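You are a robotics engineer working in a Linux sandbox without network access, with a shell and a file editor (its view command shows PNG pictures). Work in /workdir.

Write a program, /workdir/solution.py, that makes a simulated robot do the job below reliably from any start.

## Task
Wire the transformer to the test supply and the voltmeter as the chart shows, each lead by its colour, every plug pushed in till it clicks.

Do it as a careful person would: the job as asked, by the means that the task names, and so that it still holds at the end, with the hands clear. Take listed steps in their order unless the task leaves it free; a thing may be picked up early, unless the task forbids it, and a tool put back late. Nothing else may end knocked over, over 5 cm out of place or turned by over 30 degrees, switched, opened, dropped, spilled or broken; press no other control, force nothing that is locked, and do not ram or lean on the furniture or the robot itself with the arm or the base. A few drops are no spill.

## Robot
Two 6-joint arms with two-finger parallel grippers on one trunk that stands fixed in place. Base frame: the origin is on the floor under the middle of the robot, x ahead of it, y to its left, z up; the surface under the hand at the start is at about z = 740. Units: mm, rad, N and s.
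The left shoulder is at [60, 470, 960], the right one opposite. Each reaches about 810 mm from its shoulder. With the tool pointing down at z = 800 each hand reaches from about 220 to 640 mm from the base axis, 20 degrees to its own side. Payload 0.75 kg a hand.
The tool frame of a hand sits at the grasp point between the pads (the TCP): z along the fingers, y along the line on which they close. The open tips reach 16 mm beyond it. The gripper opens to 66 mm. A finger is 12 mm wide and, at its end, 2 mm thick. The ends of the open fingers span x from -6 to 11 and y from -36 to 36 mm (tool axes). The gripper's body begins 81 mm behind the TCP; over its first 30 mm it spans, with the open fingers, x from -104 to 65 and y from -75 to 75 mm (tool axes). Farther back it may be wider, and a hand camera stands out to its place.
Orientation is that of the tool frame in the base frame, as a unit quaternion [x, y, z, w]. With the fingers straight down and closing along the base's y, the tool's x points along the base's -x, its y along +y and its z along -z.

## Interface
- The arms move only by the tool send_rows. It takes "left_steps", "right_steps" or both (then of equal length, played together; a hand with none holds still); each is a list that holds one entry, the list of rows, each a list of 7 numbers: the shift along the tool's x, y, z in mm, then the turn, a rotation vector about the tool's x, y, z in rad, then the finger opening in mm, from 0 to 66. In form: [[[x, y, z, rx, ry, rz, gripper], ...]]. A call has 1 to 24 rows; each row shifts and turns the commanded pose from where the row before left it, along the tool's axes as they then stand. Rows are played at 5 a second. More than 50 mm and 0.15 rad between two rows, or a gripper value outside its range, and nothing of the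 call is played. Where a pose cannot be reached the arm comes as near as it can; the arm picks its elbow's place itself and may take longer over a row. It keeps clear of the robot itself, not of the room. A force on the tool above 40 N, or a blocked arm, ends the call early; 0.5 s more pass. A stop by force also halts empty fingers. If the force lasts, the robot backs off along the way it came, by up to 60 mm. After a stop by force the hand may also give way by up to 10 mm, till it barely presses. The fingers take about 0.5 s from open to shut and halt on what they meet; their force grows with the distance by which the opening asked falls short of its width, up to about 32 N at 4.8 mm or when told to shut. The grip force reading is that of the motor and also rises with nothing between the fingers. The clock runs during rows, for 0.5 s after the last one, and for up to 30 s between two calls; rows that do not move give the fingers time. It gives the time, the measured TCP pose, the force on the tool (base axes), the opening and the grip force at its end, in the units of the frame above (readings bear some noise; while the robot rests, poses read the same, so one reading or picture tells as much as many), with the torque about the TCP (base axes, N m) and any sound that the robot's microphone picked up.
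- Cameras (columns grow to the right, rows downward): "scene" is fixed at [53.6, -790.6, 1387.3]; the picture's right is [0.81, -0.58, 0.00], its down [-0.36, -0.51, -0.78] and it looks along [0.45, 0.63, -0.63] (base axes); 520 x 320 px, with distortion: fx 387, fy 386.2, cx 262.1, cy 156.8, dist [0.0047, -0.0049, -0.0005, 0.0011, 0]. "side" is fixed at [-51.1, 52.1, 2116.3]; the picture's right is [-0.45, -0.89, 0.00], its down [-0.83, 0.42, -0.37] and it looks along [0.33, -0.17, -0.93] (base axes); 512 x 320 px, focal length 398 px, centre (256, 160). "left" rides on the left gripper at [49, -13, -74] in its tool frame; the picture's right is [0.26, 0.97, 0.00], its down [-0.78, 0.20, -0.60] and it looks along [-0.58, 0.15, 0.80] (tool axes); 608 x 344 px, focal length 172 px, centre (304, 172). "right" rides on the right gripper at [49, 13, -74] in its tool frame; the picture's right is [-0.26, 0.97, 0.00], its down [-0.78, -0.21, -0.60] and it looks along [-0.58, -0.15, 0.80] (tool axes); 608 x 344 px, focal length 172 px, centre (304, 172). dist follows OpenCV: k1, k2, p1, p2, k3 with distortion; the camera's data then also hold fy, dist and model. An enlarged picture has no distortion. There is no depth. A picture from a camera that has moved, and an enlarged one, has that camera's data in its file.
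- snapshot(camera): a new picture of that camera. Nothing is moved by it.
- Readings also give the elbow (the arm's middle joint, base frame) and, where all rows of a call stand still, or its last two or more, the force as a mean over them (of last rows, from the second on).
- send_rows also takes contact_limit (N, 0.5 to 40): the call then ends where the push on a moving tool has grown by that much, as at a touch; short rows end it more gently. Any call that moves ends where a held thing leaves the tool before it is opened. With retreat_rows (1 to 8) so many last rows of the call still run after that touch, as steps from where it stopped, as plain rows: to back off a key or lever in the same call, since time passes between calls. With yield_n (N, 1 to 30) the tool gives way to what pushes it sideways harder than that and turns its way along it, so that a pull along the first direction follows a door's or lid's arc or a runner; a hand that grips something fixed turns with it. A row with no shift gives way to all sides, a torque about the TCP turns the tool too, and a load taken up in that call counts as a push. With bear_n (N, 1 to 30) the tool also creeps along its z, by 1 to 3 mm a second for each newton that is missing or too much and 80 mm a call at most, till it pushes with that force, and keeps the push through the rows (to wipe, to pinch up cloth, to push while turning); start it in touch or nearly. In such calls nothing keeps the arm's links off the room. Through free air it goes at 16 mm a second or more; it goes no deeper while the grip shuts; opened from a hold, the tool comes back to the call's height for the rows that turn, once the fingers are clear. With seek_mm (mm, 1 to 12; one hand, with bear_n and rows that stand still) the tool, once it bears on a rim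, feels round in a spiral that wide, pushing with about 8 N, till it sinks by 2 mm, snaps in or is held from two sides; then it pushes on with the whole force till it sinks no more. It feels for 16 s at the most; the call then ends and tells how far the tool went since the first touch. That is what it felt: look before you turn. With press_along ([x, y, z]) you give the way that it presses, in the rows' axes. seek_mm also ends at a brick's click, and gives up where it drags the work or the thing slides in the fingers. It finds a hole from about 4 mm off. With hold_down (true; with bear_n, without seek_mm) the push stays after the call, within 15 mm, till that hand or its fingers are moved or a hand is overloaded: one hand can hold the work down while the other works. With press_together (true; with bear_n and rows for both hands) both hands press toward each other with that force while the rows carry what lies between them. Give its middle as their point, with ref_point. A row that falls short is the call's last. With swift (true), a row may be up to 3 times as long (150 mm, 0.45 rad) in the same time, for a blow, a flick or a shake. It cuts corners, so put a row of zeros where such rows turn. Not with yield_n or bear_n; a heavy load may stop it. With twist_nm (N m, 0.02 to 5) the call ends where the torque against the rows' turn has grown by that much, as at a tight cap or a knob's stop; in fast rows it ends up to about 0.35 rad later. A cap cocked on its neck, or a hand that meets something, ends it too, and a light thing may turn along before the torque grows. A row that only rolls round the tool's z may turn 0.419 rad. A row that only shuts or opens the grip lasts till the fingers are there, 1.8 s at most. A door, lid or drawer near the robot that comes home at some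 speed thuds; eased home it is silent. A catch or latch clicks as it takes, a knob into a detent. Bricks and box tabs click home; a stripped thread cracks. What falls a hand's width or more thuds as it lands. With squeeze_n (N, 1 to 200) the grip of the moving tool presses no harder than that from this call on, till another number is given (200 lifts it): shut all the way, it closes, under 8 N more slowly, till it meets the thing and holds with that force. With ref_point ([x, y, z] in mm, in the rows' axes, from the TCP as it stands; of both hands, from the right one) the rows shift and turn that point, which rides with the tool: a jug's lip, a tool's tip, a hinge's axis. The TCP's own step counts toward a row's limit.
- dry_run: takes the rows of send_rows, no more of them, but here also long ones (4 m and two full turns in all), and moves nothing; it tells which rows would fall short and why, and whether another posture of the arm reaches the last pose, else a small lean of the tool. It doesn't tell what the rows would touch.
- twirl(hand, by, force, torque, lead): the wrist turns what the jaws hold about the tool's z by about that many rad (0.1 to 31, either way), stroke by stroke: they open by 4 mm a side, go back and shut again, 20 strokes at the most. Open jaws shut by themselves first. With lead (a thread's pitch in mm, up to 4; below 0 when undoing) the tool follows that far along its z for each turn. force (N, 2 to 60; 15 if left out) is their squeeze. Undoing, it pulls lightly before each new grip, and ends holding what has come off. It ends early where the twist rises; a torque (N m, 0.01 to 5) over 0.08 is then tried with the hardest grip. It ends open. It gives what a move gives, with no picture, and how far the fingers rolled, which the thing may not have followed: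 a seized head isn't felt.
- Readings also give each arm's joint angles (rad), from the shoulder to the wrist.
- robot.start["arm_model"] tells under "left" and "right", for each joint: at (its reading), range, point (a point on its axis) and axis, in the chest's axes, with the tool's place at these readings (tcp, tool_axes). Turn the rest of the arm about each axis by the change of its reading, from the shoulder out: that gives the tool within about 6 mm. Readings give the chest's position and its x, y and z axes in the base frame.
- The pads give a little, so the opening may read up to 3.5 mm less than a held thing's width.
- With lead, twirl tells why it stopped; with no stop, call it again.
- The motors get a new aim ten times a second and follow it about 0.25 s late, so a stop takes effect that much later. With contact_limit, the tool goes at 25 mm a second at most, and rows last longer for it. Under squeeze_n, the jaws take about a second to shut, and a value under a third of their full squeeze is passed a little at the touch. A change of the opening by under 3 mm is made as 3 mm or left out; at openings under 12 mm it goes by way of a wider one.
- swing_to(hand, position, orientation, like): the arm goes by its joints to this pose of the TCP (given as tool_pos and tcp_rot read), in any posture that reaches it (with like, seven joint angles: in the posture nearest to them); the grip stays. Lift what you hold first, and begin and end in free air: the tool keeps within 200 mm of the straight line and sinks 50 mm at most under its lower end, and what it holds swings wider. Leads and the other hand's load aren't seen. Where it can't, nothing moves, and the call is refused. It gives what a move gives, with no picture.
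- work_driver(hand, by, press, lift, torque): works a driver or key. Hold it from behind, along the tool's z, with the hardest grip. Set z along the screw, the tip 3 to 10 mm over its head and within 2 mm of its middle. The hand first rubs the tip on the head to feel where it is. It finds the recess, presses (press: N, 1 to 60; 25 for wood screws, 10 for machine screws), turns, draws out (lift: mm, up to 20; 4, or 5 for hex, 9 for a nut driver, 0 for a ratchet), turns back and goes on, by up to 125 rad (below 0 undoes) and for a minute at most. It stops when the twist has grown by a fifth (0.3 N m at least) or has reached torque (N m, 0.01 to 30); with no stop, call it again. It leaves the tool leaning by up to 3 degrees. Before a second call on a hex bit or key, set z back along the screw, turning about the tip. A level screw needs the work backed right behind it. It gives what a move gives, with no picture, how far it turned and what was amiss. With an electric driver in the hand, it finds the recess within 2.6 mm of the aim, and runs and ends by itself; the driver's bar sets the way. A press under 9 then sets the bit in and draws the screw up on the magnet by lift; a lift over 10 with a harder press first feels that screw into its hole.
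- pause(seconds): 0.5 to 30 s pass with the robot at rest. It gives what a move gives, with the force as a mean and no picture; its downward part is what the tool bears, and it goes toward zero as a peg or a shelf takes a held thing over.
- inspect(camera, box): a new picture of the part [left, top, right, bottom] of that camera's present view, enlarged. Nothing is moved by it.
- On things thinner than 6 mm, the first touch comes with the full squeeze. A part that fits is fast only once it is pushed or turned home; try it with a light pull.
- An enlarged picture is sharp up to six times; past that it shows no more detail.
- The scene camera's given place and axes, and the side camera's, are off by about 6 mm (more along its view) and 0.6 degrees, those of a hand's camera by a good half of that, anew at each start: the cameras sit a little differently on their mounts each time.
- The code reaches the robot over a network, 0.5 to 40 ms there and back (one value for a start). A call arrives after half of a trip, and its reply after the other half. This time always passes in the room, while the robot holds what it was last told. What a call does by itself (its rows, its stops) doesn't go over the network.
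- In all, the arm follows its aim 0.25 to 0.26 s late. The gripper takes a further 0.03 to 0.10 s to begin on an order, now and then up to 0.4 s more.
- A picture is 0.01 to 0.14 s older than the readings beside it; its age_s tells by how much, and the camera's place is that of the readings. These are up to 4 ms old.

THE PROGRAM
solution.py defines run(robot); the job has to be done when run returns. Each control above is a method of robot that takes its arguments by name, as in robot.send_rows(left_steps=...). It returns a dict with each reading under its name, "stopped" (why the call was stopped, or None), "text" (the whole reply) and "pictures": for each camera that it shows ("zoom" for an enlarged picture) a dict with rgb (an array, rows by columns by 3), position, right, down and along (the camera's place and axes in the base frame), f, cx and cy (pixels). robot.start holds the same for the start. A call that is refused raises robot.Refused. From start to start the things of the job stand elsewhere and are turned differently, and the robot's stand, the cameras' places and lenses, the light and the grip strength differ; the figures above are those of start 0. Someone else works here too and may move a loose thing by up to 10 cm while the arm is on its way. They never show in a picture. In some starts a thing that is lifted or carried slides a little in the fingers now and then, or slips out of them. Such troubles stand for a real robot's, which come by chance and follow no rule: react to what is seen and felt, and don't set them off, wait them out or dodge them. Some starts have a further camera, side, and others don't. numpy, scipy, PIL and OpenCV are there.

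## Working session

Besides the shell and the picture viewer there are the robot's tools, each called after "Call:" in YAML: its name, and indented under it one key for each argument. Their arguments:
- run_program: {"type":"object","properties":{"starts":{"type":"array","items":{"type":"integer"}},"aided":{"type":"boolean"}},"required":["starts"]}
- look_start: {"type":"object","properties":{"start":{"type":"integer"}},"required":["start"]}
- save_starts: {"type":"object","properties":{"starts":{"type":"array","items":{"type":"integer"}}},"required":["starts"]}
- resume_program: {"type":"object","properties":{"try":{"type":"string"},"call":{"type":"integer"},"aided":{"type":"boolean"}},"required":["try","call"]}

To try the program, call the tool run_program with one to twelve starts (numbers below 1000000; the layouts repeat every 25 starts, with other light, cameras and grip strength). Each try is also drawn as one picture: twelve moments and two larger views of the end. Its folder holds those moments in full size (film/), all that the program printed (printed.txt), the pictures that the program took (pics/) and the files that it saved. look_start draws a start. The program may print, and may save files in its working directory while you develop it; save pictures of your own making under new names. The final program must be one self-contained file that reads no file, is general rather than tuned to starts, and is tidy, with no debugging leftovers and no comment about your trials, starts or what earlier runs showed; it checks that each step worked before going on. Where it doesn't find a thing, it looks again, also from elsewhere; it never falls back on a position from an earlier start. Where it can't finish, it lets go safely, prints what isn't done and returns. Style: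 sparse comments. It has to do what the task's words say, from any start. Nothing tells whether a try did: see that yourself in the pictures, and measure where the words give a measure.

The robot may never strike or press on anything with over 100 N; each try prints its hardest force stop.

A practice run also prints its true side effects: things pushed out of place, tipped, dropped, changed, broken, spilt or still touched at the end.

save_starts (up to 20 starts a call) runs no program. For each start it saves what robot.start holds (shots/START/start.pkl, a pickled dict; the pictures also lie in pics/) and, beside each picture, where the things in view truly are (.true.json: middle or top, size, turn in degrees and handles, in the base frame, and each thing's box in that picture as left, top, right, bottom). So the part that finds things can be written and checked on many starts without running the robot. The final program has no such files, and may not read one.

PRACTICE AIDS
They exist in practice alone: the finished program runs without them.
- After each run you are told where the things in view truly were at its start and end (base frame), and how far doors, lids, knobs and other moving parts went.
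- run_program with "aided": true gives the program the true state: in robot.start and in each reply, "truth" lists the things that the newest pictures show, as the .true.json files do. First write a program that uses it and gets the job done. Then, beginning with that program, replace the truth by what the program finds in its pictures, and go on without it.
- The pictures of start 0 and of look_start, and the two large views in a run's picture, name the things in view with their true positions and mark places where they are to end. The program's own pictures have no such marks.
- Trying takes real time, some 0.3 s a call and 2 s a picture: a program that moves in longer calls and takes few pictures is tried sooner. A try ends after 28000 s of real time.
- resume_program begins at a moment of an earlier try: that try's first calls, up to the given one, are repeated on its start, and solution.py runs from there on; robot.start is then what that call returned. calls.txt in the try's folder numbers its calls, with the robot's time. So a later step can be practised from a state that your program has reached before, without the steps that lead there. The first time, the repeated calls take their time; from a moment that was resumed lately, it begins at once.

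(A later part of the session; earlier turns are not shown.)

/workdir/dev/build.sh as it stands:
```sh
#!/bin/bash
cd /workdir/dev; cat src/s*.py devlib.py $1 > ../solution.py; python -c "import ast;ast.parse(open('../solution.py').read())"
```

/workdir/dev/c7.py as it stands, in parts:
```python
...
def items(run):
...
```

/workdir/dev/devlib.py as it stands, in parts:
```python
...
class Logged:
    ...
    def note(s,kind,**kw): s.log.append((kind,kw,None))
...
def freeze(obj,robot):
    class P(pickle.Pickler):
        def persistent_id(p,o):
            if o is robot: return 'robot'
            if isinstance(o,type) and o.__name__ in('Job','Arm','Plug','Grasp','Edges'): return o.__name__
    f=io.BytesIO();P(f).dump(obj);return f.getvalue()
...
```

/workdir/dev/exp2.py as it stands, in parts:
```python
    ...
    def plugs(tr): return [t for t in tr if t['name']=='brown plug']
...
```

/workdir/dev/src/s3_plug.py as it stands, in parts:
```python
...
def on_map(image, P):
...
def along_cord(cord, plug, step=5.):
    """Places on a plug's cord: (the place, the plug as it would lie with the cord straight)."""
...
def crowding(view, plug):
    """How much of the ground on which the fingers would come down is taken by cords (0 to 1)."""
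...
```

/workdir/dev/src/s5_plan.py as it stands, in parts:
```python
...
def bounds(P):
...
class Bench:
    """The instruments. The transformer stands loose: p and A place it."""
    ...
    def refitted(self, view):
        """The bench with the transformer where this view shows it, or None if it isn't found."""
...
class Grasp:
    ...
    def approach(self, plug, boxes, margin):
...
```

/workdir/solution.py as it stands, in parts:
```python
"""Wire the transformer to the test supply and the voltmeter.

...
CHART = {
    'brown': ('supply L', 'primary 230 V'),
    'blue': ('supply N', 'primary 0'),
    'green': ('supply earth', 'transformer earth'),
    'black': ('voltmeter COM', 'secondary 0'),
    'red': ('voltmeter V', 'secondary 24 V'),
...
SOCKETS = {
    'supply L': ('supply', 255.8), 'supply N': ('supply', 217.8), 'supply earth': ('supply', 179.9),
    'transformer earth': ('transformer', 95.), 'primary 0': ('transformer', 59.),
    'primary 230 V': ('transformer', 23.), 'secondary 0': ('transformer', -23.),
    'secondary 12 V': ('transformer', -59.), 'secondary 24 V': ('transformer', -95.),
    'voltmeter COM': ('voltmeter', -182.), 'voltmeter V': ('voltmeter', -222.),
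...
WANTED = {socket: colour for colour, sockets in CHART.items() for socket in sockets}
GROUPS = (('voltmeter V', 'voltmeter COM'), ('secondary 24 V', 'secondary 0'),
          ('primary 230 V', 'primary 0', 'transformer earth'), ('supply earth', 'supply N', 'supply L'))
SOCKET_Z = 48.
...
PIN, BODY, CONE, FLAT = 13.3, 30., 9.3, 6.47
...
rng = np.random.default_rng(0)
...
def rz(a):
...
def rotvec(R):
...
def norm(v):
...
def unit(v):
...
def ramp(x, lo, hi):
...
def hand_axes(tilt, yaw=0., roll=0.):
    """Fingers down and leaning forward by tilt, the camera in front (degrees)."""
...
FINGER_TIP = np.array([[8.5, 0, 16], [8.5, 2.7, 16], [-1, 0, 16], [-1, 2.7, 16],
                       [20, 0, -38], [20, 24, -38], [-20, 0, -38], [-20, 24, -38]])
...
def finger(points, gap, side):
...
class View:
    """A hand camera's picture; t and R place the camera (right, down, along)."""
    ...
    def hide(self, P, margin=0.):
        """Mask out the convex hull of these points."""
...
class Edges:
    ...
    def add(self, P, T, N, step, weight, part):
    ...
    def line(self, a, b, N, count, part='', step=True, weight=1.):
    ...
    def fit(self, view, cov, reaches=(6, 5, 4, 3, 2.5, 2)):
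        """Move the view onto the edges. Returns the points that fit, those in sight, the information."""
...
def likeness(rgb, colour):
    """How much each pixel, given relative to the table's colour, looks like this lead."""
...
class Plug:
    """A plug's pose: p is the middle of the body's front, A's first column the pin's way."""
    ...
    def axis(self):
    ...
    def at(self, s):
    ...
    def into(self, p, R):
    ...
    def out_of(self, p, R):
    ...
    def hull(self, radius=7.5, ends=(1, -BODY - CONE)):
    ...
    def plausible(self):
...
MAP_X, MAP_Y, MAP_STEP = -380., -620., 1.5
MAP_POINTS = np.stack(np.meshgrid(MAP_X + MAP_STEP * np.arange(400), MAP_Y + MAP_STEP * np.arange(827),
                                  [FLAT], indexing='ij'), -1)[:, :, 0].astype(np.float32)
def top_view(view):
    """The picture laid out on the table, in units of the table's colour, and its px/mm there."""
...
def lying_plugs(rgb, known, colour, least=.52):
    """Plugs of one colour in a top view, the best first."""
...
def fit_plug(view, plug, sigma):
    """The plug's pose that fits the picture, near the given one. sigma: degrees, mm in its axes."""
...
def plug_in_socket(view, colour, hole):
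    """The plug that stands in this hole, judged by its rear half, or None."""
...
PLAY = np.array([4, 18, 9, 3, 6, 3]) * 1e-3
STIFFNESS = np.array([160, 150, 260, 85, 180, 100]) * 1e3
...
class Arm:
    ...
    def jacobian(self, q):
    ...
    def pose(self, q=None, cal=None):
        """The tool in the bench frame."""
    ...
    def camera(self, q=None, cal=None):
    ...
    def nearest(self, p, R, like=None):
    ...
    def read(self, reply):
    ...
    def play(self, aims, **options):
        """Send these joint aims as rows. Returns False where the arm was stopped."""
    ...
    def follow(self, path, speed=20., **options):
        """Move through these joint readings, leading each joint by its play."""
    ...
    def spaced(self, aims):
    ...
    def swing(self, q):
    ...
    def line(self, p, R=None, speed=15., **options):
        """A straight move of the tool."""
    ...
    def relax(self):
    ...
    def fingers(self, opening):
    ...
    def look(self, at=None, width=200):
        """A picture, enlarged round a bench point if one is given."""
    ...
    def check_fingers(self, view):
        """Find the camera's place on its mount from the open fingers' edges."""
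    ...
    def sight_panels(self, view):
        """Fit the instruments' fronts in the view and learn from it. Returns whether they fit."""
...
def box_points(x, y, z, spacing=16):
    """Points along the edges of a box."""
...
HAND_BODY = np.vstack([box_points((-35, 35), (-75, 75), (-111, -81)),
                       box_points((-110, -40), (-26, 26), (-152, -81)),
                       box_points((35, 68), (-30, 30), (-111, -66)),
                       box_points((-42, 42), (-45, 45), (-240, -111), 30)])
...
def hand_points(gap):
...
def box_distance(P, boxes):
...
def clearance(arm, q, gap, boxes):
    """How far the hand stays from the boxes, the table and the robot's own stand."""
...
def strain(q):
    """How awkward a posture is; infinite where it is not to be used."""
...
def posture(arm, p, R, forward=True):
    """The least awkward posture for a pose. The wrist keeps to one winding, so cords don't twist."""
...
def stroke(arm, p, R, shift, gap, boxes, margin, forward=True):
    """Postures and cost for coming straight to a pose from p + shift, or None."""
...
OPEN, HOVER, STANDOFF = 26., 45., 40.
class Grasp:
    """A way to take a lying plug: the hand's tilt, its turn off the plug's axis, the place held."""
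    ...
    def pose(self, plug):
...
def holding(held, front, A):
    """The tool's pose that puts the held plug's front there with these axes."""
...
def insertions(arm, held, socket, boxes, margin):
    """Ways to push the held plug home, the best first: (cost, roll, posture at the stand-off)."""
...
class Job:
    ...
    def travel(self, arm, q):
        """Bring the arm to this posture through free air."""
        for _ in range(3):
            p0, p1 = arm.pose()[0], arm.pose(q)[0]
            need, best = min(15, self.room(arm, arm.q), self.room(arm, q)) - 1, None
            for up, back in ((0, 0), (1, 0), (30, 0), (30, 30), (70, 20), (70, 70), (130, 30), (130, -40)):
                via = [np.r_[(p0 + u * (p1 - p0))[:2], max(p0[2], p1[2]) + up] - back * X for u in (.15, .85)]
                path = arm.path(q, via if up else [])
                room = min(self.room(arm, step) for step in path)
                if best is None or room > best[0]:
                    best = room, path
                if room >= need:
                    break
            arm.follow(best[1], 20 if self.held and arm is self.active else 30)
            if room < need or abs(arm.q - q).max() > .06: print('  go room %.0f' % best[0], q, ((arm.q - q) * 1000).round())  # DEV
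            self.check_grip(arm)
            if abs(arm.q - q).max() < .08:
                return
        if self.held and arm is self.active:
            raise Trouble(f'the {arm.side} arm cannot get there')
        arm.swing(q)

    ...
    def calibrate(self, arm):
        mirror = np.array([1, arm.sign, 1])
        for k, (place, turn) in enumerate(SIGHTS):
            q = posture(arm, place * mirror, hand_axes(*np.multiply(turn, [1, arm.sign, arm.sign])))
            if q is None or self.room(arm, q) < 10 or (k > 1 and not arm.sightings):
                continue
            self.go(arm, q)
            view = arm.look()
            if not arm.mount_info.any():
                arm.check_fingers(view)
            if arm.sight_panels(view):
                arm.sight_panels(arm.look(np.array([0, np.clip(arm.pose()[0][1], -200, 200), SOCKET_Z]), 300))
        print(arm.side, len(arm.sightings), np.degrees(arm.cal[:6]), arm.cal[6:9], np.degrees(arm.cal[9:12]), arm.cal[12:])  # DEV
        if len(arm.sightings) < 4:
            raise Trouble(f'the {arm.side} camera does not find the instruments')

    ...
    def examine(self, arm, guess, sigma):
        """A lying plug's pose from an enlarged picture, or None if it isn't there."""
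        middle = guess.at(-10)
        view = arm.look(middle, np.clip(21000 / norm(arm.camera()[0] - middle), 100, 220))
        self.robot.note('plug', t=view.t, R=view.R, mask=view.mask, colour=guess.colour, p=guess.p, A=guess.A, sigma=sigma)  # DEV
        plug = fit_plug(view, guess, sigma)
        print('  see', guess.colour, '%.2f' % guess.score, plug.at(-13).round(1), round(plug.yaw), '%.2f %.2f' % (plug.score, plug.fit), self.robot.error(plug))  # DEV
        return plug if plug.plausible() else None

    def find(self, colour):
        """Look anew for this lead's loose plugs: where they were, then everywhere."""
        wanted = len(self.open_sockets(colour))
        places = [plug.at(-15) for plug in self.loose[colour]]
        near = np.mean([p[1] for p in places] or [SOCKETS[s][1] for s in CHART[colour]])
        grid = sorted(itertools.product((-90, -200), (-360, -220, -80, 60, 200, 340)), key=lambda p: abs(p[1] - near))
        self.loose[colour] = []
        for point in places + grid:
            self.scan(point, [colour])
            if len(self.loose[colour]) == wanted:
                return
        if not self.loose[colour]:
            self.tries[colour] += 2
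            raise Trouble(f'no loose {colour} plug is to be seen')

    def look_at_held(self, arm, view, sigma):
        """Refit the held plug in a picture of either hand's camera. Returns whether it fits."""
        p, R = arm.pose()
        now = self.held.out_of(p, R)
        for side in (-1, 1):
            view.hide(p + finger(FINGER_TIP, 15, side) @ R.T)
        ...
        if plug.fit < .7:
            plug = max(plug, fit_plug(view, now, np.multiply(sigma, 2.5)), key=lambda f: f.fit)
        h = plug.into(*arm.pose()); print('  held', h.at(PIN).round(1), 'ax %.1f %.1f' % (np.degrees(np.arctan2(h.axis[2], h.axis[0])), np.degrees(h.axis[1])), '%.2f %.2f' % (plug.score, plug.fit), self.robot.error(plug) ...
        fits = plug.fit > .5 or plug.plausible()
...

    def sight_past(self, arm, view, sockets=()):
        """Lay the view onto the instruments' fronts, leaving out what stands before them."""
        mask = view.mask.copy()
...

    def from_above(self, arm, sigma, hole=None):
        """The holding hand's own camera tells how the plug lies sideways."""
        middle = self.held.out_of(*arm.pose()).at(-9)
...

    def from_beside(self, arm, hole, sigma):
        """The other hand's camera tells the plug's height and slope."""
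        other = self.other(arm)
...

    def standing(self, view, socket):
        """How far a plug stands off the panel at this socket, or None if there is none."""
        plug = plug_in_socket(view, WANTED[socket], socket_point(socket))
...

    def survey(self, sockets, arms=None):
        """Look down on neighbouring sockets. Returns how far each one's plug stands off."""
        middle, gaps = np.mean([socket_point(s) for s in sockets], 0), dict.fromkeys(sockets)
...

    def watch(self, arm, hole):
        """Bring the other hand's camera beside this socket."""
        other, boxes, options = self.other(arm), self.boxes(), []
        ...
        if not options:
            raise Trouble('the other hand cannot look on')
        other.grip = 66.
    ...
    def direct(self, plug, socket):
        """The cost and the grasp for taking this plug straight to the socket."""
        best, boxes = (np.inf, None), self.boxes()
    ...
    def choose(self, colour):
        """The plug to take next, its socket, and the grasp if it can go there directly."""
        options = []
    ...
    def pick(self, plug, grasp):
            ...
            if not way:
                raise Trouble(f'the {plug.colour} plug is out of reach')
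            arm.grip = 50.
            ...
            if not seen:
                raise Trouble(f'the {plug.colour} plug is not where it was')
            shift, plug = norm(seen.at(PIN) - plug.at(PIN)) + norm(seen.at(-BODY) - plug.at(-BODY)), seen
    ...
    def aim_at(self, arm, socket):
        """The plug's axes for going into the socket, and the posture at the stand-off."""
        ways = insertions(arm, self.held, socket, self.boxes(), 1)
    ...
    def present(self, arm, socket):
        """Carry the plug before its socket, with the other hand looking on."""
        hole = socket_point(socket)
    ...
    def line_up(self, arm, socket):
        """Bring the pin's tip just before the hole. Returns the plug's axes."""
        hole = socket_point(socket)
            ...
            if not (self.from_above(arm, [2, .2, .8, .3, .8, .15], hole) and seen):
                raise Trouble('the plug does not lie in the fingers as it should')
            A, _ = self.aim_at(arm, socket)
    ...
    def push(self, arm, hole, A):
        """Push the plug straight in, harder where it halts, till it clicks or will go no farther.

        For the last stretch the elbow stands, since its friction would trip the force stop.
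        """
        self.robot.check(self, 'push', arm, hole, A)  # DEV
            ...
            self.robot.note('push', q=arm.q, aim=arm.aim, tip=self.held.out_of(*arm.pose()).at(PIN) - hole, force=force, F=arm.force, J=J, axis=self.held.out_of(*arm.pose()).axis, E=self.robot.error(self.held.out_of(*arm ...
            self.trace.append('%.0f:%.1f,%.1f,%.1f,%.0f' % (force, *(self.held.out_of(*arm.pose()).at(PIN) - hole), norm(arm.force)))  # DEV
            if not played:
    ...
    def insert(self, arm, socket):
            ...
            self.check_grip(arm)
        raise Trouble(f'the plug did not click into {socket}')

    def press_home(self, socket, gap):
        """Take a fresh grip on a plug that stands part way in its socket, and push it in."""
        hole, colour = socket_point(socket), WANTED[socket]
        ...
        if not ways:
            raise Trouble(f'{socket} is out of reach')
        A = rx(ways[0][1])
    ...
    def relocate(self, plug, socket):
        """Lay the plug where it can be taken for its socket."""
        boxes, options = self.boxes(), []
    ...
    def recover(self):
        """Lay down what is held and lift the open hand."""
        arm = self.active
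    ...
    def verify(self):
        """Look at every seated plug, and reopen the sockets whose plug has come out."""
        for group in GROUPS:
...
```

```bash
cd /workdir/dev; cat > src/s6_job.py <<'E'


# ---------------------------------------------------------------- the job

PARK = np.array([-.47, -.55, 2.33, .22, 1.11, 2.43])
# Places (x, y, z) and turns (tilt, yaw, roll) from which the left hand sights the instruments
SIGHTS = (((-180, 120, 260), (45, 0, 0)), ((-170, 60, 200), (45, -25, -10)), ((-160, 220, 170), (45, 15, 15)),
          ((-120, 120, 130), (40, 20, -15)), ((-90, 200, 90), (35, 0, 10)), ((-90, 90, 90), (35, 0, -10)))
TRIES = 12


class Trouble(Exception):
    pass


class Job:
    def __init__(self, robot):
        self.robot = robot
        self.arms = [Arm(robot, side) for side in ('left', 'right')]
        for arm in self.arms:
            arm.pair = self.arms
        self.bench, self.shaken = Bench(np.zeros(3), np.eye(3)), False
        self.active, self.held, self.grasp = None, None, None
        self.seated, self.clicked, self.doubtful = set(), set(), set()
        self.loose = {colour: [] for colour in CHART}
        self.cords = {colour: np.zeros(MAP_POINTS.shape[:2], bool) for colour in CHART}
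        self.tries = dict.fromkeys(CHART, 0)
        self.misses, self.costs = [], {}

    def open_sockets(self, colour):
        return [socket for socket in CHART[colour] if socket not in self.seated]

    def boxes(self, cords=False):
        """The instruments and the seated plugs; if asked, also the room in which their cords hang."""
        sizes = [((-42, 0), (-7, 7), (-7, 7))] + cords * [((-110, 0), (-28, 28), (-57, 2))]
        seats = [self.bench.seat(socket) for socket in sorted(self.seated)]
        return np.array([*self.bench.boxes, *(bounds(seat.p + box_points(*size, 500) @ seat.A.T)
                                              for seat in seats for size in sizes)])

    def carried(self):
        return self.held.out_of(*self.active.pose())

    # moving about

    def other(self, arm):
        return self.arms[arm is self.arms[0]]

    def holds(self, arm):
        return self.held is not None and arm is self.active

    def room(self, arm, q, boxes):
        room = clearance(arm, q, max(arm.gap, arm.grip), boxes)
        if self.holds(arm) and not self.grasp.by_cord:
            room = min(room, box_distance(self.held.out_of(*arm.pose(q)).at(np.array([PIN, 0])), boxes) - 7)
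        return room

    def route(self, arm, q):
        """The lowest way to a posture that keeps clear, else the clearest."""
        p0, p1, boxes = arm.pose()[0], arm.pose(q)[0], self.boxes(cords=True)
        need, routes = min(15, self.room(arm, arm.q, boxes), self.room(arm, q, boxes)) - 1, []
        for up, back in ((0, 0), (1, 0), (30, 0), (30, 30), (70, 20), (70, 70), (130, 30), (130, -40)):
            via = [np.r_[(p0 + u * (p1 - p0))[:2], max(p0[2], p1[2]) + up] - back * X for u in (.15, .85)]
            path = arm.path(q, via if up else [])
            routes.append((min(self.room(arm, step, boxes) for step in path), path))
            if routes[-1][0] >= need:
                break
        if routes[-1][0] < need: print('  go room %.0f need %.0f' % (max(r[0] for r in routes), need), q)  # DEV
        return max(routes, key=lambda r: r[0])[1]

    def travel(self, arm, q):
        """Bring the arm to this posture through free air."""
        for _ in range(3):
            arm.follow(self.route(arm, q), 20 if self.holds(arm) else 30)
            self.check(arm)
            if arm.reply['stopped']:
                arm.fingers(max(arm.grip, 40))
                self.withdraw(arm, 40)
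            elif abs(arm.q - q).max() < .08:
                return
        if self.holds(arm) or arm.reply['stopped']:
            raise Trouble(f'the {arm.side} arm cannot get there')
        arm.swing(q)

    def withdraw(self, arm, by=HOVER):
        p, R = arm.pose()
        if not arm.line(p - by * R[:, 2]) and not arm.reply['stopped']:
            arm.line(arm.pose()[0] + by * Z)

    def park(self, arm):
        q = PARK * [arm.sign, 1, 1, arm.sign, 1, arm.sign]
        if abs(arm.q - q).max() > .15:
            self.travel(arm, q)

    def go(self, arm, q):
        self.park(self.other(arm))
        self.active = arm
        self.travel(arm, q)

    def check(self, arm):
        """After a move: what was held is still held, and nothing has caught."""
        self.shaken |= bool(arm.reply['stopped'])
        if self.holds(arm) and arm.gap < .8 * self.grasp.gaps[0]:
            self.loose[self.held.colour].append(self.carried())
            self.held = None
            raise Trouble('the lead slipped out of the fingers')
        if self.holds(arm) and arm.reply['stopped']:
            raise Trouble('the lead or the hand caught on something')

    # seeing

    def sighting(self, arm, place, turn):
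        q = posture(arm, np.multiply(place, [1, arm.sign, 1]), hand_axes(*np.multiply(turn, [1, arm.sign, arm.sign])))
        if q is None or self.room(arm, q, self.boxes(cords=True)) < 10:
            return False
        arm.grip = 66.
        self.go(arm, q)
        return True

    def calibrate(self, arm):
        for k, sight in 2 * list(enumerate(SIGHTS)):
            if k == 0 and len(arm.sightings) >= 6:
                return
            if (k < 2 or arm.sightings) and self.sighting(arm, *sight):
                view = arm.look()
                if not arm.mount_info.any():
                    arm.check_fingers(view)
                if arm.sight_panels(view, self.bench.edges):
                    middle = np.array([0, np.clip(arm.pose()[0][1], -200, 200), SOCKET_Z])
                    arm.sight_panels(arm.look(middle, 300), self.bench.edges)
        if len(arm.sightings) < 4:
            raise Trouble(f'the {arm.side} camera does not find the instruments')

    def hide_plugs(self, view, sockets=()):
        for socket in (*self.seated, *sockets):
            view.hide(self.bench.seat(socket).hull(8.5))

    def find_transformer(self):
        """See whether the transformer has been shifted."""
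        self.shaken = False
        for arm, sight in itertools.product((self.active, self.other(self.active)), (SIGHTS[1], SIGHTS[0])):
            if self.sighting(arm, *sight):
                view = arm.look(self.bench.p + SOCKET_Z * Z, 300)
                self.hide_plugs(view, self.doubtful)
                self.robot.note('transformer', t=view.t, R=view.R, mask=view.mask.copy(), p=self.bench.p, A=self.bench.A)  # DEV
                bench = self.bench.refitted(view)
                if bench:
                    print('  transformer at', bench.p, np.degrees(rotvec(bench.A)[2]).round(1))  # DEV
                    if max(norm(bench.seat(s).p - self.bench.seat(s).p) for s in WANTED) > 1.5:
                        self.bench, self.costs = bench, {}
                    return

    def viewpoint(self, arm, point):
        """The cost of a posture that looks down on this part of the table, and that posture."""
        options, boxes = [], self.boxes(cords=True)
        for back, height, tilt, yaw in itertools.product((50, 15, -25), (130, 170), (30, 12), (0, -25)):
            p = np.array([min(point[0] - back, -90), point[1], height])
            q = posture(arm, p, hand_axes(tilt, arm.sign * yaw))
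            if q is not None and clearance(arm, q, 66, boxes) > 15:
                options.append((strain(q) + (50 - back) / 60 + height / 80 - tilt / 60 - yaw / 60, q))
        cost, q = min(options, key=lambda o: o[0], default=(np.inf, None))
        return cost + 1.5 * (arm is not self.active), q

    def scan(self, point, colours=(), arm=None):
        """Look down on a point; note the cords round it, and the plugs of these colours."""
        _, q, arm = min([(*self.viewpoint(a, point), a) for a in ([arm] if arm else self.arms)], key=lambda o: o[0])
        if q is None:
            return
        arm.grip = 66.
        self.go(arm, q)
        view = arm.look()
        self.hide_plugs(view)
        for low, high in self.bench.boxes[:-1]:
            view.hide(box_points(*zip(low, high), 500))
        self.robot.note('scan', t=view.t, R=view.R, mask=view.mask, colours=colours)  # DEV
        rgb, detail = top_view(view)
        for colour, cord in self.cords.items():
            cord[detail > .55] = likeness(rgb[detail > .55], colour) > .4
        for colour in colours:
            known, wanted = self.loose[colour], len(self.open_sockets(colour))
            for guess in lying_plugs(rgb, detail > .4, colour)[:3]:
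                if len(known) == wanted or any(norm(p.at(-15) - guess.at(-15)) < 20 for p in known):
                    continue
                plug = self.examine(arm, guess)
                if plug and all(norm(p.at(-15) - plug.at(-15)) > 11 for p in known):
                    known.append(plug)

    def examine(self, arm, guess):
        """A lying plug's pose from an enlarged picture, or None if it isn't there."""
        middle, sigma = guess.at(-10), [4, 3, 8, 4, 4, 1.5]
        view = arm.look(middle, np.clip(21000 / norm(arm.camera()[0] - middle), 100, 220))
        self.robot.note('plug', t=view.t, R=view.R, mask=view.mask, colour=guess.colour, p=guess.p, A=guess.A, sigma=sigma)  # DEV
        plug = fit_plug(view, guess, sigma)
        if plug.fit + plug.score < 1.5:
            turned = fit_plug(view, plug.moved(np.array([0, 0, np.pi, 0, 0, 0])), sigma)
            plug = turned if turned.fit + 2 * turned.score > plug.fit + 2 * plug.score + .1 else plug
        plug.crowd = crowding(view, plug)
        print('  see', guess.colour, plug.at(-13).round(1), round(plug.yaw), '%.2f %.2f c%.1f' % (plug.score, plug.fit, plug.crowd), self.robot.error(plug), len(self.robot.log) - 1)  # DEV
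        return plug if plug.plausible() else None

    def find(self, colour):
        """Look anew for this lead's loose plugs: where they were, then everywhere."""
        wanted = len(self.open_sockets(colour))
        places = [plug.at(-15) for plug in self.loose[colour]]
        near = np.mean([p[1] for p in places] or [SOCKETS[s][1] for s in CHART[colour]])
        grid = np.array(list(itertools.product((-70, -190), range(-360, 361, 140)))) + rng.uniform(-25, 25, 2)
        self.loose[colour] = []
        for point in places + sorted(grid, key=lambda p: abs(p[1] - near)):
            self.scan(point, [colour])
            if len(self.loose[colour]) == wanted:
                return
        if not self.loose[colour]:
            self.tries[colour] += 3
            raise Trouble(f'no loose {colour} plug is to be seen')

    def look_at_held(self, view, sigma):
        """Refit the held plug in a picture of either hand's camera. Returns whether it fits."""
        p, R = self.active.pose()
        now = self.carried()
        for side in (-1, 1):
            view.hide(p + finger(FINGER_TIP, 15, side) @ R.T)
        self.robot.note('plug', t=view.t, R=view.R, mask=view.mask, colour=now.colour, p=now.p, A=now.A, sigma=sigma)  # DEV
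        plug = fit_plug(view, now, sigma)
        if plug.fit < .7:
            plug = max(plug, fit_plug(view, now, np.multiply(sigma, 2.5)), key=lambda f: f.fit)
        h = plug.into(p, R); print('  held', h.at(PIN).round(1), 'ax %.1f %.1f' % (np.degrees(np.arctan2(h.axis[2], h.axis[0])), np.degrees(h.axis[1])), '%.2f %.2f' % (plug.score, plug.fit), self.robot.error(plug), len(self.robot.log) - 1)  # DEV
        fits = plug.fit > .5 or plug.plausible()
        if fits:
            self.held = plug.into(p, R)
        return fits

    def sight_past(self, arm, view, sockets=()):
        """Lay the view onto the instruments' fronts, leaving out what stands before them."""
        mask = view.mask.copy()
        self.hide_plugs(view, sockets)
        if self.held:
            p, R = self.active.pose()
            view.hide(self.carried().hull(9))
            if arm is not self.active:
                view.hide(p + hand_points(20)[len(HAND_BODY):] @ R.T)
                view.hide(p + HAND_BODY @ R.T)
        t0 = view.t  # DEV
        found = arm.sight_panels(view, self.bench.edges)
        print('  sight', arm.side, found, int(view.fit[0]), int(view.fit[1]), (view.t - t0).round(1))  # DEV
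        view.mask = mask
        return found

    def from_above(self, sigma, seat=None):
        """The holding hand's own camera tells how the plug lies sideways."""
        arm, middle = self.active, self.carried().at(-9)
        view = arm.look(.6 * middle + .4 * seat.p, 280) if seat else arm.look(middle, 170)
        if seat:
            self.sight_past(arm, view)
        view.mask = view.open
        return self.look_at_held(view, sigma)

    def from_beside(self, sigma, seat):
        """The other hand's camera tells the plug's height and slope."""
        other = self.other(self.active)
        view = other.look(.5 * (self.carried().at(-9) + seat.p), 140)
        self.sight_past(other, view)
        return self.look_at_held(view, sigma)

    def standing(self, view, socket):
        """How far a plug stands off the panel at this socket, or None if there is none."""
        seat = self.bench.seat(socket)
        plug = plug_in_socket(view, seat)
        self.robot.note('stand', t=view.t, R=view.R, mask=view.mask.copy(), socket=socket)  # DEV
        print('  stand', socket, plug and (plug.p - seat.p).round(1), plug and '%.2f %.2f' % (plug.score, plug.fit), plug and self.robot.error(plug), len(self.robot.log))  # DEV
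        return plug and (seat.p - plug.p) @ seat.axis

    def survey(self, sockets):
        """Look down on neighbouring sockets. Returns how far each one's plug stands off."""
        middle, gaps = np.mean([self.bench.seat(s).at(-20) for s in sockets], 0), dict.fromkeys(sockets)
        for _, q, arm in sorted([(*self.viewpoint(arm, middle), arm) for arm in self.arms], key=lambda o: o[0]):
            if q is not None and None in gaps.values():
                arm.grip = 66.
                self.go(arm, q)
                view = arm.look(middle, 170)
                self.sight_past(arm, view, sockets)
                for socket in sockets:
                    if gaps[socket] is None:
                        gaps[socket] = self.standing(view, socket)
        return gaps

    def watch(self, seat):
        """Bring the other hand's camera beside this socket."""
        other, options = self.other(self.active), []
        p, R = self.active.pose()
        boxes = np.r_[self.boxes(cords=True), [bounds(p + HAND_BODY @ R.T) + [[-20, -20, -20], [35, 20, 20]]]]
        f, c = other.lens
        for (aside, height), tilt, yaw, roll in itertools.product(
                ((190, 95), (230, 110), (280, 125), (230, 135), (280, 155)), (50, 35), (15, 35, 55), (0, 15, 30)):
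            R = hand_axes(tilt, -other.sign * yaw, -other.sign * roll)
            eye = seat.p + [-75, other.sign * aside, height]
            d = (seat.at(-25) - eye) @ R @ other.mount[1]
            off = abs(f * d[:2] / d[2] - [0, -35]) / (c - [75, 75])
            q = posture(other, eye - R @ other.mount[0], R) if d[2] > 0 and off.max() < 1 else None
            if q is not None and clearance(other, q, 66, boxes) > 12:
                hidden = other.hidden(q, seat.at(np.arange(0, -61, -20)))
                steep = 10 * max(0, height / aside - .5)
                options.append((strain(q) + aside / 60 + steep + off.max() + .6 * hidden, q))
        if not options:
            raise Trouble('the other hand cannot look on')
        other.grip = 66.
        self.travel(other, min(options, key=lambda o: o[0])[1])

    # planning

    def insertion_cost(self, grasp, socket):
        key = grasp.arm.side, grasp.tilt, socket
        if key not in self.costs:
            ways = insertions(grasp.arm, grasp.held(), self.bench.seat(socket), self.boxes(), 7)
            self.costs[key] = ways[0][0] if ways else np.inf
        return self.costs[key]

    def missed(self, point):
        """How often the fingers have failed to take something here."""
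        return sum(norm(point[:2] - miss[:2]) < 14 for miss in self.misses)

    def direct(self, plug, socket):
        """The cost and the grasp for taking this plug straight to the socket."""
        best, boxes = (np.inf, None), self.boxes()
        for arm, tilt, skew in itertools.product(self.arms, (30, 25, 35, 20), (0, -8, 8, -16, 16, -24, 24)):
            grasp = Grasp(arm, tilt, skew)
            cost = .04 * (abs(skew) + abs(tilt - 30)) + self.insertion_cost(grasp, socket)
            way = grasp.approach(plug, boxes, 4) if cost < best[0] else None
            if way and cost + way[1] < best[0]:
                best = cost + way[1], grasp
        return best

    def choose(self, colour):
        """The plug to take next, its socket, and the grasp if it can go there directly."""
        options = []
        for plug, socket in itertools.product(self.loose[colour], self.open_sockets(colour)):
            seat = self.bench.seat(socket)
            cost, grasp = self.direct(plug, socket)
            cost = min(cost, 8) + abs(plug.p[1] - seat.p[1]) / 200 + 4 * plug.crowd + 4 * self.missed(plug.at(-22))
            for other, last in itertools.product(self.loose[colour], self.open_sockets(colour)):
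                if other is not plug and last != socket:
                    apart = other.at(-BODY) - seat.at(-40)
                    turn = np.radians(np.clip(apart[1] * .45, -70, 70) - other.yaw)
                    after = other.moved(np.array([0, 0, turn, 0, 0, 0]))
                    crossed = apart[1] * (other.p[1] - plug.p[1]) < 0
                    covered = ramp(abs(apart[1]), 45, 20) * ramp(apart[0], -70, -30)
                    cost += (.7 * min(self.direct(after, last)[0], 8) + max(0, norm(apart) - 200) / 15
                             + 3 * crossed + 3 * covered)
            options.append((cost, plug, socket, grasp))
        return min(options, key=lambda o: o[0])[1:]

    def hindrance(self, first, second):
        """How much wiring the first lead would cover or sweep along the second one's plugs."""
        y0, y1 = (SOCKETS[s][1] for s in CHART[first])
        u = np.linspace(0, np.pi, 40)
        cord = np.c_[-40 - np.sqrt(21000 - .25 * (y1 - y0) ** 2) * np.sin(u) ** .6, y0 + (y1 - y0) * (1 - np.cos(u)) / 2]
        cost = 0
        for plug in self.loose[second]:
            cost += (ramp(norm(cord - plug.at(-18)[:2]), 50, 15) * (1 + 1.5 * ramp(cord[:, 0], -85, -50))).max()
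            if len(self.loose[first]) == 2:
                loop = [p.at(s)[:2] for p in self.loose[first] for s in (-BODY, -195)]
                inside = cv2.pointPolygonTest(cv2.convexHull(np.float32(loop)), tuple(map(float, plug.at(-18)[:2])), True)
                cost += 2 * ramp(inside, -12, 8)
        return cost

    def next_lead(self, colours):
        """A lead that is begun, else the one that least hinders the rest; one that failed often waits."""
        colours = [c for c in colours if self.tries[c] < TRIES / 2] or colours
        for colour in colours:
            if len(self.open_sockets(colour)) == 1:
                return colour
        table = {pair: self.hindrance(*pair) for pair in itertools.permutations(colours, 2)}
        return min(itertools.permutations(colours),
                   key=lambda order: sum(table[pair] for pair in itertools.combinations(order, 2)))[0]

    def clutter(self, colour):
        """The distance to the other leads at each place of the table."""
        cords = np.any([cord for other, cord in self.cords.items() if other != colour], 0).astype(np.uint8)
        cords &= cv2.blur(cords * 25, (5, 5)) > 5
        return MAP_STEP * cv2.distanceTransform(1 - cords, cv2.DIST_L2, 3)

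    def spots(self, plug):
        """Free places to lay this plug within its cord's reach, the best first: (cost, the plug there)."""
        clutter, spots = self.clutter(plug.colour), []
        ends = [self.bench.seat(s).at(-40) for s in CHART[plug.colour] if s in self.seated]
        ends += [p.at(-40) for p in self.loose[plug.colour] if p is not plug]
        seats = np.array([self.bench.seat(s).at(-60)[:2] for s in self.seated]).reshape(-1, 2)
        for x, y in itertools.product((-50, -75, -100, -130, -160), range(-360, 361, 20)):
            spot = Plug(plug.colour, np.array([x, y, FLAT]), np.eye(3))
            cost = 4 * ramp(on_map(clutter, spot.at(np.array([5, -20, -45]))), 45, 12).mean()
            cost += 3 * ramp(norm(seats - spot.at(-18)[:2]), 75, 40).max(initial=0)
            for span in (norm(end - spot.at(-40)) for end in ends[:1]):
                cost += max(0, span - 140) / 40 + max(0, span - 230) / 4 + 3 * ramp(span, 60, 30)
            spots.append((cost + norm(spot.p - plug.p) / 200, spot))
        return sorted(spots, key=lambda s: s[0])

    def laying(self, grasp, held, spot, margin):
        """The tool's pose and the stroke that lay the held plug there, coming from the pin's side."""
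        p, R = holding(held, spot.p, spot.A)
        p[2] = max(p[2] + .5, 1.5 - (FINGER_TIP[:4] @ R[2]).min())
        shift = 55 * Z + (35 if grasp.by_cord else 0) * spot.axis
        return p, R, stroke(grasp.arm, p, R, shift, OPEN, self.boxes(), margin, grasp.forward)

    def holds_on(self, plug):
        """Ways to get hold of a plug or its cord, the best first: (cost, what is held, the grasp)."""
        boxes, clutter, holds = self.boxes(), self.clutter(plug.colour), []
        places = [(-18, plug), (-8, plug)] + along_cord(self.cords[plug.colour], plug)[::2]
        for place, thing in places:
            point = thing.at(place)
            price = 3 * ramp(on_map(clutter, point)[0], 16, 5) + 4 * self.missed(point)
            price += 2 * plug.crowd if thing is plug else 1.5 + (-place - 50) / 50
            for arm, skew, (tilt, forward) in itertools.product(self.arms, (0, -25, 25), (
                    (15, True), (30, True), (0, True), (-10, False), (10, False), (25, False))):
                grasp = Grasp(arm, tilt, skew, place, forward)
                way = grasp.approach(thing, boxes, 3)
                if way:
                    holds.append((price + way[1] + .03 * abs(skew) + 1.5 * (not forward), thing, grasp))
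        return sorted(holds, key=lambda h: h[0])

    # handling

    def pick(self, plug, grasp):
        """Take a lying plug, or its cord. The fingers come down shut, so that no cord gets between them."""
        arm = grasp.arm
        for _ in range(3):
            way = grasp.approach(plug, self.boxes(), 0)
            if not way:
                raise Trouble(f'the {plug.colour} plug is out of reach')
            arm.grip = 50.
            self.go(arm, way[0])
            seen = plug if grasp.by_cord else self.examine(arm, plug)
            if not seen or seen.axis @ plug.axis < 0:
                self.misses.append(plug.at(grasp.place))
                raise Trouble(f'the {plug.colour} plug is not where it was')
            shift, plug = norm(seen.at(PIN) - plug.at(PIN)) + norm(seen.at(-BODY) - plug.at(-BODY)), seen
            if shift < 20:
                break
        p, R = grasp.pose(plug)
        self.misses.append(plug.at(grasp.place))
        arm.fingers(0)
        for height, opening in ((34, 0), (18, 0), (17, OPEN), (8, OPEN), (2, OPEN), (0, OPEN)):
            if opening != arm.grip:
                arm.fingers(opening)
            arm.line(p + height * R[:, 2] / R[2, 2], R, 10)
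            lag = arm.pose()[0][2] - p[2] - height
            if height == 0 or lag > 6: print('  down', height, (arm.pose()[0] - p).round(1), arm.force)  # DEV
            if arm.reply['stopped'] or lag > (8 if height else 4):
                raise Trouble(f'the fingers do not get down to the {plug.colour} plug')
        arm.fingers(0)
        if not grasp.gaps[0] < arm.gap < grasp.gaps[1]:
            raise Trouble(f'the fingers shut to {arm.gap:.1f} mm, not on the {plug.colour} lead')
        self.grasp, self.held = grasp, grasp.held(plug.colour)
        now = self.carried()
        self.held = Plug(plug.colour, np.r_[now.p[:2], FLAT], rz(np.radians(now.yaw))).into(*arm.pose())

    def lift(self, plug):
        self.loose[plug.colour].remove(plug)
        self.withdraw(self.active)
        self.check(self.active)
        self.misses.pop()

    def release(self):
        arm, self.held = self.active, None
        arm.relax()
        arm.fingers(22)
        self.withdraw(arm)
        self.shaken |= bool(arm.reply['stopped'])

    def put_down(self, spot):
        arm = self.active
        p, R, way = self.laying(self.grasp, self.held, spot, 0)
        if not way:
            raise Trouble('the plug cannot be laid down there')
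        self.go(arm, way[0])
        for height in (15, 4, 0):
            arm.line(p + height * Z, R, 10)
            self.check(arm)
            if arm.pose()[0][2] > p[2] + height + 8:
                break
        self.loose[spot.colour].append(spot)
        self.release()

    def relocate(self, plug, socket):
        """Lay the plug where it can be taken for its socket."""
        for dx, dy in ((-70, 0), (0, -130), (0, 130)):
            self.scan(plug.at(-15) + [dx, dy, 0])
        holds, best = self.holds_on(plug), (np.inf,)
        for cost, spot in self.spots(plug)[:60]:
            if not holds or cost + holds[0][0] > best[0]:
                break
            cost += max(self.direct(spot.moved(np.array([0, 0, turn, 0, 0, 0])), socket)[0] for turn in (-.4, .4))
            for price, thing, grasp in holds[:60]:
                way = self.laying(grasp, grasp.held(), spot, 4)[2] if cost + price < best[0] else None
                if way and cost + price + way[1] < best[0]:
                    best = cost + price + way[1], thing, grasp, spot
        if best[0] == np.inf:
            return False
        _, thing, grasp, spot = best
        print(' relocate %.1f' % best[0], grasp.arm.side, grasp.tilt, grasp.skew, grasp.forward, grasp.place, thing.at(grasp.place), round(thing.yaw), '->', spot.p, len(self.robot.log))  # DEV
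        self.pick(thing, grasp)
        self.lift(plug)
        self.put_down(spot)
        return True

    def aim_at(self, seat):
        """The plug's axes for going into the socket, and the posture at the stand-off."""
        ways = insertions(self.active, self.held, seat, self.boxes(), 1)
        if not ways:
            raise Trouble('the plug, as it is held, cannot be brought to its socket')
        return ways[0][1:]

    def bring(self, seat, A, gap, speed=8):
        """Move the pin's tip to this distance before the hole."""
        self.active.line(*holding(self.held, seat.at(-PIN - gap), A), speed)
        self.check(self.active)

    def present(self, seat):
        """Carry the plug before its socket, with the other hand looking on."""
        arm = self.active
        A, q = self.aim_at(seat)
        above = arm.nearest(*holding(self.held, seat.at(-62) + 16 * Z, A), q)
        self.go(arm, above if above is not None and self.room(arm, above, self.boxes()) > 0 else q)
        self.from_above([2, 4, .8, 3, .3, 1])
        self.bring(seat, A, 33, 15)
        self.watch(seat)

    def line_up(self, seat):
        """Bring the pin's tip just before the hole. Returns the plug's axes."""
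        for _ in range(3):
            seen = self.from_beside([2, 8, .5, 2.5, .3, 2], seat)
            if not (self.from_above([2, .2, .8, .3, .8, .15], seat) and seen):
                raise Trouble('the plug does not lie in the fingers as it should')
            A, _ = self.aim_at(seat)
            start = (seat.p - self.carried().at(PIN)) @ seat.axis
            for gap in (24, 15, 8):
                if gap < start or gap == 15:
                    self.bring(seat, A, gap)
            self.from_beside([1, 3, .3, 1, .1, 1], seat)
            for gap in (5, 3, 2, 1, 1):
                self.bring(seat, A, gap)
                now = self.carried().into(seat.p, seat.A)
                miss = now.at(PIN)
                if gap <= 3: print('  near', miss.round(1), np.degrees(now.axis[1:]).round(1))  # DEV
                if gap <= 3 and norm(miss[1:]) < .8 or miss[0] > -1:
                    break
            if norm(miss[1:]) < 1.4 and norm(now.axis[1:]) < .04:
                break
            self.active.line(self.active.pose()[0] - 22 * seat.axis, speed=8)
        return A

    def push(self, seat, A):
        """Push the plug straight in, harder where it halts, till it clicks or will go no farther.

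        For the last stretch the elbow stands, since its friction would trip the force stop.
        """
        self.robot.check(self, 'push', seat, A); trace = []  # DEV
        arm, S = self.active, seat.A
        trim, joints, force, last = np.zeros(6), np.ones(6), 0., None
        weight = np.array([1, 1, 1, 10, 100, 150])
        arm.clicked, dip, ease, asked, shoulder = False, 0., 0., 0., None
        for k in range(70):
            now = self.carried().into(seat.p, S)
            depth = now.at(PIN)[0]
            inside = depth > 2.5
            halt = 0 if last is None else ramp(depth - last, 1., .2)
            force, last = force + 1.5 * halt, depth
            if arm.clicked or force > (36 if inside else 14) or depth > PIN + 4:
                break
            if depth > 7.5 or norm(arm.force) > 29:
                joints[2] = 0
                ease = np.clip(ease + (.003 if norm(arm.force) > 29 else -.0005), .003, .02)
            guide = now.at(-20 if inside else PIN)
            J = np.kron(np.eye(2), S.T) @ arm.jacobian(arm.q)
            J[:3] += np.cross(J[3:].T, guide - S.T @ (arm.pose()[0] - seat.p)).T
            M = J * weight[:, None] * joints
            solve = np.linalg.solve(M.T @ M + 30 * np.eye(6), M.T * weight)
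            error = np.r_[.3 * Z - guide, rotvec(S.T @ A @ now.A.T)] * [0, not inside, 1, joints[2], 1, 1]
            trim = (trim + .25 * error) * [0, not inside, 0, joints[2], 1, 1]
            step = solve @ (error + [1.2 - .5 * halt, 0, 0, 0, 0, 0])
            step[1] -= .5 * halt * solve[1, 0]
            load = force * X + inside * halt * 4 * np.sin(k * np.pi / 2) * Y
            aim = (arm.q + arm.sag + step + PLAY * np.clip(step / 8e-4, -1, 1) + np.clip(solve @ trim, -.012, .012)
                   + load @ J[:3] / STIFFNESS)
            if shoulder is not None:
                moved = arm.q[1] - shoulder
                dip += np.clip(asked - moved, -.005, .005) + .002 * np.clip(asked / 8e-4, -1, 1) * (abs(moved) < 3e-4)
            aim[1:3] += dip, ease
            asked, shoulder = step[1], arm.q[1]
            played = arm.play(arm.spaced([aim]))
            tip = self.carried().into(seat.p, S).at(PIN); trace.append('%.0f:%.1f,%.1f,%.1f,%.0f' % (force, *tip, norm(arm.force)))  # DEV
            self.robot.note('push', q=arm.q, aim=arm.aim, tip=tip, force=force, F=arm.force, J=J, axis=self.carried().axis, E=self.robot.error(self.carried()))  # DEV
            if not played or arm.gap < 9:
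                break
        print('  push', arm.clicked, arm.force, len(self.robot.log), ' '.join(trace), self.robot.error(self.carried()))  # DEV
        self.shaken |= not arm.clicked or last > PIN + 1.5
        arm.relax()
        return arm.clicked

    def accept(self, socket):
        self.seated.add(socket)
        self.clicked.add(socket)
        self.doubtful.discard(socket)
        self.costs = {}
        if self.held:
            self.release()

    def insert(self, socket):
        arm, seat = self.active, self.bench.seat(socket)
        self.present(seat)
        for _ in range(2):
            self.robot.check(self, 'insert', socket)  # DEV
            A = self.line_up(seat)
            self.doubtful.add(socket)
            if self.push(seat, A):
                return self.accept(socket)
            self.check(arm)
            depth = self.carried().into(seat.p, seat.A).at(PIN)[0]
            seen = self.from_beside([1, 10, .5, 2, .2, 2], seat)
            now = self.carried().into(seat.p, seat.A)
            if depth > 4 and seen and norm(now.at(-now.p[0])) < 2.5:
                self.release()
                break
            arm.line(arm.pose()[0] - (25 + depth) * seat.axis, speed=8)
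            self.check(arm)
        raise Trouble(f'the plug did not click into {socket}')

    def press_home(self, socket, gap):
        """Take a fresh grip on a plug that stands part way in its socket, and push it in."""
        seat = self.bench.seat(socket)
        grasps = [Grasp(arm, tilt) for arm in self.arms for tilt in (30, 25, 35)]
        grasp = min(grasps, key=lambda g: self.insertion_cost(g, socket) + .04 * abs(g.tilt - 30))
        arm, held = grasp.arm, grasp.held()
        ways = insertions(arm, held, seat, self.boxes(), 1)
        if not ways:
            raise Trouble(f'{socket} is out of reach')
        _, A, q = ways[0]
        p, R = holding(held, seat.at(-gap), A)
        back = unit(R[:, 2] + .3 * seat.axis)
        arm.grip = 50.
        self.go(arm, arm.nearest(p - 45 * back, R, q))
        view = arm.look(seat.at(-18), 260)
        self.sight_past(arm, view, [socket])
        seen = self.standing(view, socket)
        gap = gap if seen is None else seen
        if socket in self.clicked and gap < 2:
            return self.accept(socket)
        p, R = holding(held, seat.at(-gap), A)
        arm.grip = 22.
        for away in (25, 10, 3, 0):
            arm.line(p - away * back, R, 10)
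        arm.fingers(0)
        if not grasp.gaps[0] < arm.gap < grasp.gaps[1] + 1:
            raise Trouble(f'the fingers shut to {arm.gap:.1f} mm, not on the {seat.colour} plug')
        self.grasp, self.held = grasp, Plug(seat.colour, seat.at(-gap) - .5 * Z, A).into(*arm.pose())
        if self.push(seat, A):
            return self.accept(socket)
        self.release()
        raise Trouble(f'the plug did not click into {socket}')

    def step(self, colour):
        self.robot.check(self, 'step', colour)  # DEV
        if self.shaken:
            self.find_transformer()
        for socket in self.doubtful.intersection(CHART[colour]):
            gap = self.survey([socket])[socket]
            if gap is not None:
                return self.press_home(socket, gap)
            self.doubtful.discard(socket)
            self.clicked.discard(socket)
        self.find(colour)
        plug, socket, grasp = self.choose(colour)
        print(colour, plug.at(-13).round(), round(plug.yaw), 'c%.1f ->' % plug.crowd, socket, grasp and (grasp.arm.side, grasp.tilt, grasp.skew), 't', self.active.reply['time'], len(self.robot.log))  # DEV
        if (grasp is None or self.missed(plug.at(-22)) % 3) and self.relocate(plug, socket):
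            return
        if grasp is None:
            raise Trouble(f'the {colour} plug cannot be brought within reach of {socket}')
        self.pick(plug, grasp)
        if not self.from_above([3, .3, 2, 3, .7, .3]):
            self.held = None
            raise Trouble(f'what the fingers hold does not look like the {colour} plug')
        self.lift(plug)
        self.insert(socket)

    def recover(self):
        """Lay down what is held and lift the open hand."""
        arm = self.active
        if self.held:
            now = self.carried()
            spots = [Plug(now.colour, np.array([min(now.p[0], -60), now.p[1], FLAT]), rz(np.radians(now.yaw)))]
            if not arm.reply['stopped']:
                spots = [spot for _, spot in self.spots(now)[:30]] + spots
            try:
                self.put_down(next((s for s in spots if self.laying(self.grasp, self.held, s, 3)[2]), spots[-1]))
            except (Trouble, self.robot.Refused):
                if self.held:
                    self.loose[now.colour].append(self.carried())
                    arm.line(arm.pose()[0] * [1, 1, 0] + 25 * Z, contact_limit=25)
                    self.release()
        if arm and arm.pose()[0][2] < 75:
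            arm.fingers(max(OPEN, arm.grip))
            self.withdraw(arm)

    def verify(self):
        """Look at every seated plug, and reopen the sockets whose plug has come out."""
        if self.shaken:
            self.find_transformer()
        for group in GROUPS:
            sockets = [socket for socket in group if socket in self.seated]
            for socket, gap in self.survey(sockets).items() if sockets else ():
                if gap is None or gap > 3:
                    print('REOPEN', socket, gap)  # DEV
                    self.seated.remove(socket)
                    self.doubtful.add(socket)

    def prepare(self):
        for arm in self.arms:
            arm.swing(PARK * [arm.sign, 1, 1, arm.sign, 1, arm.sign])
        for arm in self.arms[::-1]:
            self.calibrate(arm)
            print(arm.side, len(arm.sightings), np.degrees(arm.cal[:6]), arm.cal[6:9], np.degrees(arm.cal[9:12]), arm.cal[12:])  # DEV
            for y in (90, 280):
                self.scan((-100, arm.sign * y), CHART, arm)

    def wire(self):
        while colours := [c for c in CHART if self.open_sockets(c) and self.tries[c] < TRIES]:
            colour = self.next_lead(colours)
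            self.tries[colour] += 1
            try:
                self.step(colour)
            except (Trouble, self.robot.Refused) as trouble:
                print('TROUBLE', trouble, len(self.robot.log))  # DEV
                self.troubles = getattr(self, 'troubles', 0) + 1  # DEV
                self.recover()
                if self.troubles > 6: return  # DEV

    def work(self):
        self.prepare()
        self.finish()

    def finish(self):
        for _ in range(3):
            self.wire()
            seated = len(self.seated)
            if getattr(self, 'troubles', 0) > 6: break  # DEV
            self.verify()
            if len(self.seated) == seated:
                break
        for arm in self.arms:
            self.park(arm)
        print('seated', len(self.seated), 'time', self.arms[0].reply['time'], self.arms[1].reply['time'])  # DEV
E
sed -i "s/'Grasp','Edges')/'Grasp','Edges','Bench')/" devlib.py; ./build.sh; python -m pyflakes ../solution.py 2>&1 | head; python -V
cat > d8.py <<'E'
exec(open('off.py').read())
# transformer refit on wide pictures of start 24
L=load('023_start24');T=None
for i,(n,kw,r) in enumerate(L):
    if r and r.get('truth'):
        t=[t for t in r['truth'] if 'transf' in t['name']]
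        if t: T=t[0]
    if n=='scan' and i in (264,360,686,1750,1917,2601,3290):
        v=View(list(L[i-1][2]['pictures'].values())[0],kw['t'],kw['R'])
        b=Bench(np.zeros(3),np.eye(3)).refitted(v)
        a=np.radians(T['yaw']+90);p=np.array(T['centre'])-[519,-53.5,792]-rz(a)@[68,3.5,0]
        print(i,b and (b.p,np.degrees(rotvec(b.A)[2])),p,T['yaw']+90)
print([i for i,e in enumerate(L) if e[0]=='scan'])
E
python d8.py
```

```text
python3.13: No module named pyflakes
Python 3.13.15
  transformer 353 376
264 (array([0.17, 0.34, 0.  ]), np.float64(0.04858916449250591)) [0. 0. 0.] 0.0
  transformer 326 376
360 (array([-3.78,  9.93,  0.  ]), np.float64(-3.912933695991746)) [-4.08  9.75  0.  ] -4.0
[23, 42, 64, 71, 79, 164, 264, 360, 454, 541, 697, 866, 1020, 1173, 1282, 1438, 1593, 1757, 1924, 2093, 2246, 2400, 2608, 2674, 2740, 2745, 2812, 2943, 2946, 2949, 2952, 2957, 2960, 2963, 2970, 2976, 2979, 2982, 2987, 2992, 2995, 2998, 3001, 3006, 3009, 3012, 3015, 3023, 3028, 3031, 3036, 3222, 3231, 3238, 3247, 3252, 3261, 3271, 3280, 3289, 3292, 3295, 3298, 3303, 3312, 3317, 3326, 3331, 3340, 3350, 3359, 3368, 3371, 3374, 3377, 3441, 3450, 3459, 3468, 3473, 3482, 3492, 3501, 3510, 3513, 3516, 3519]
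```

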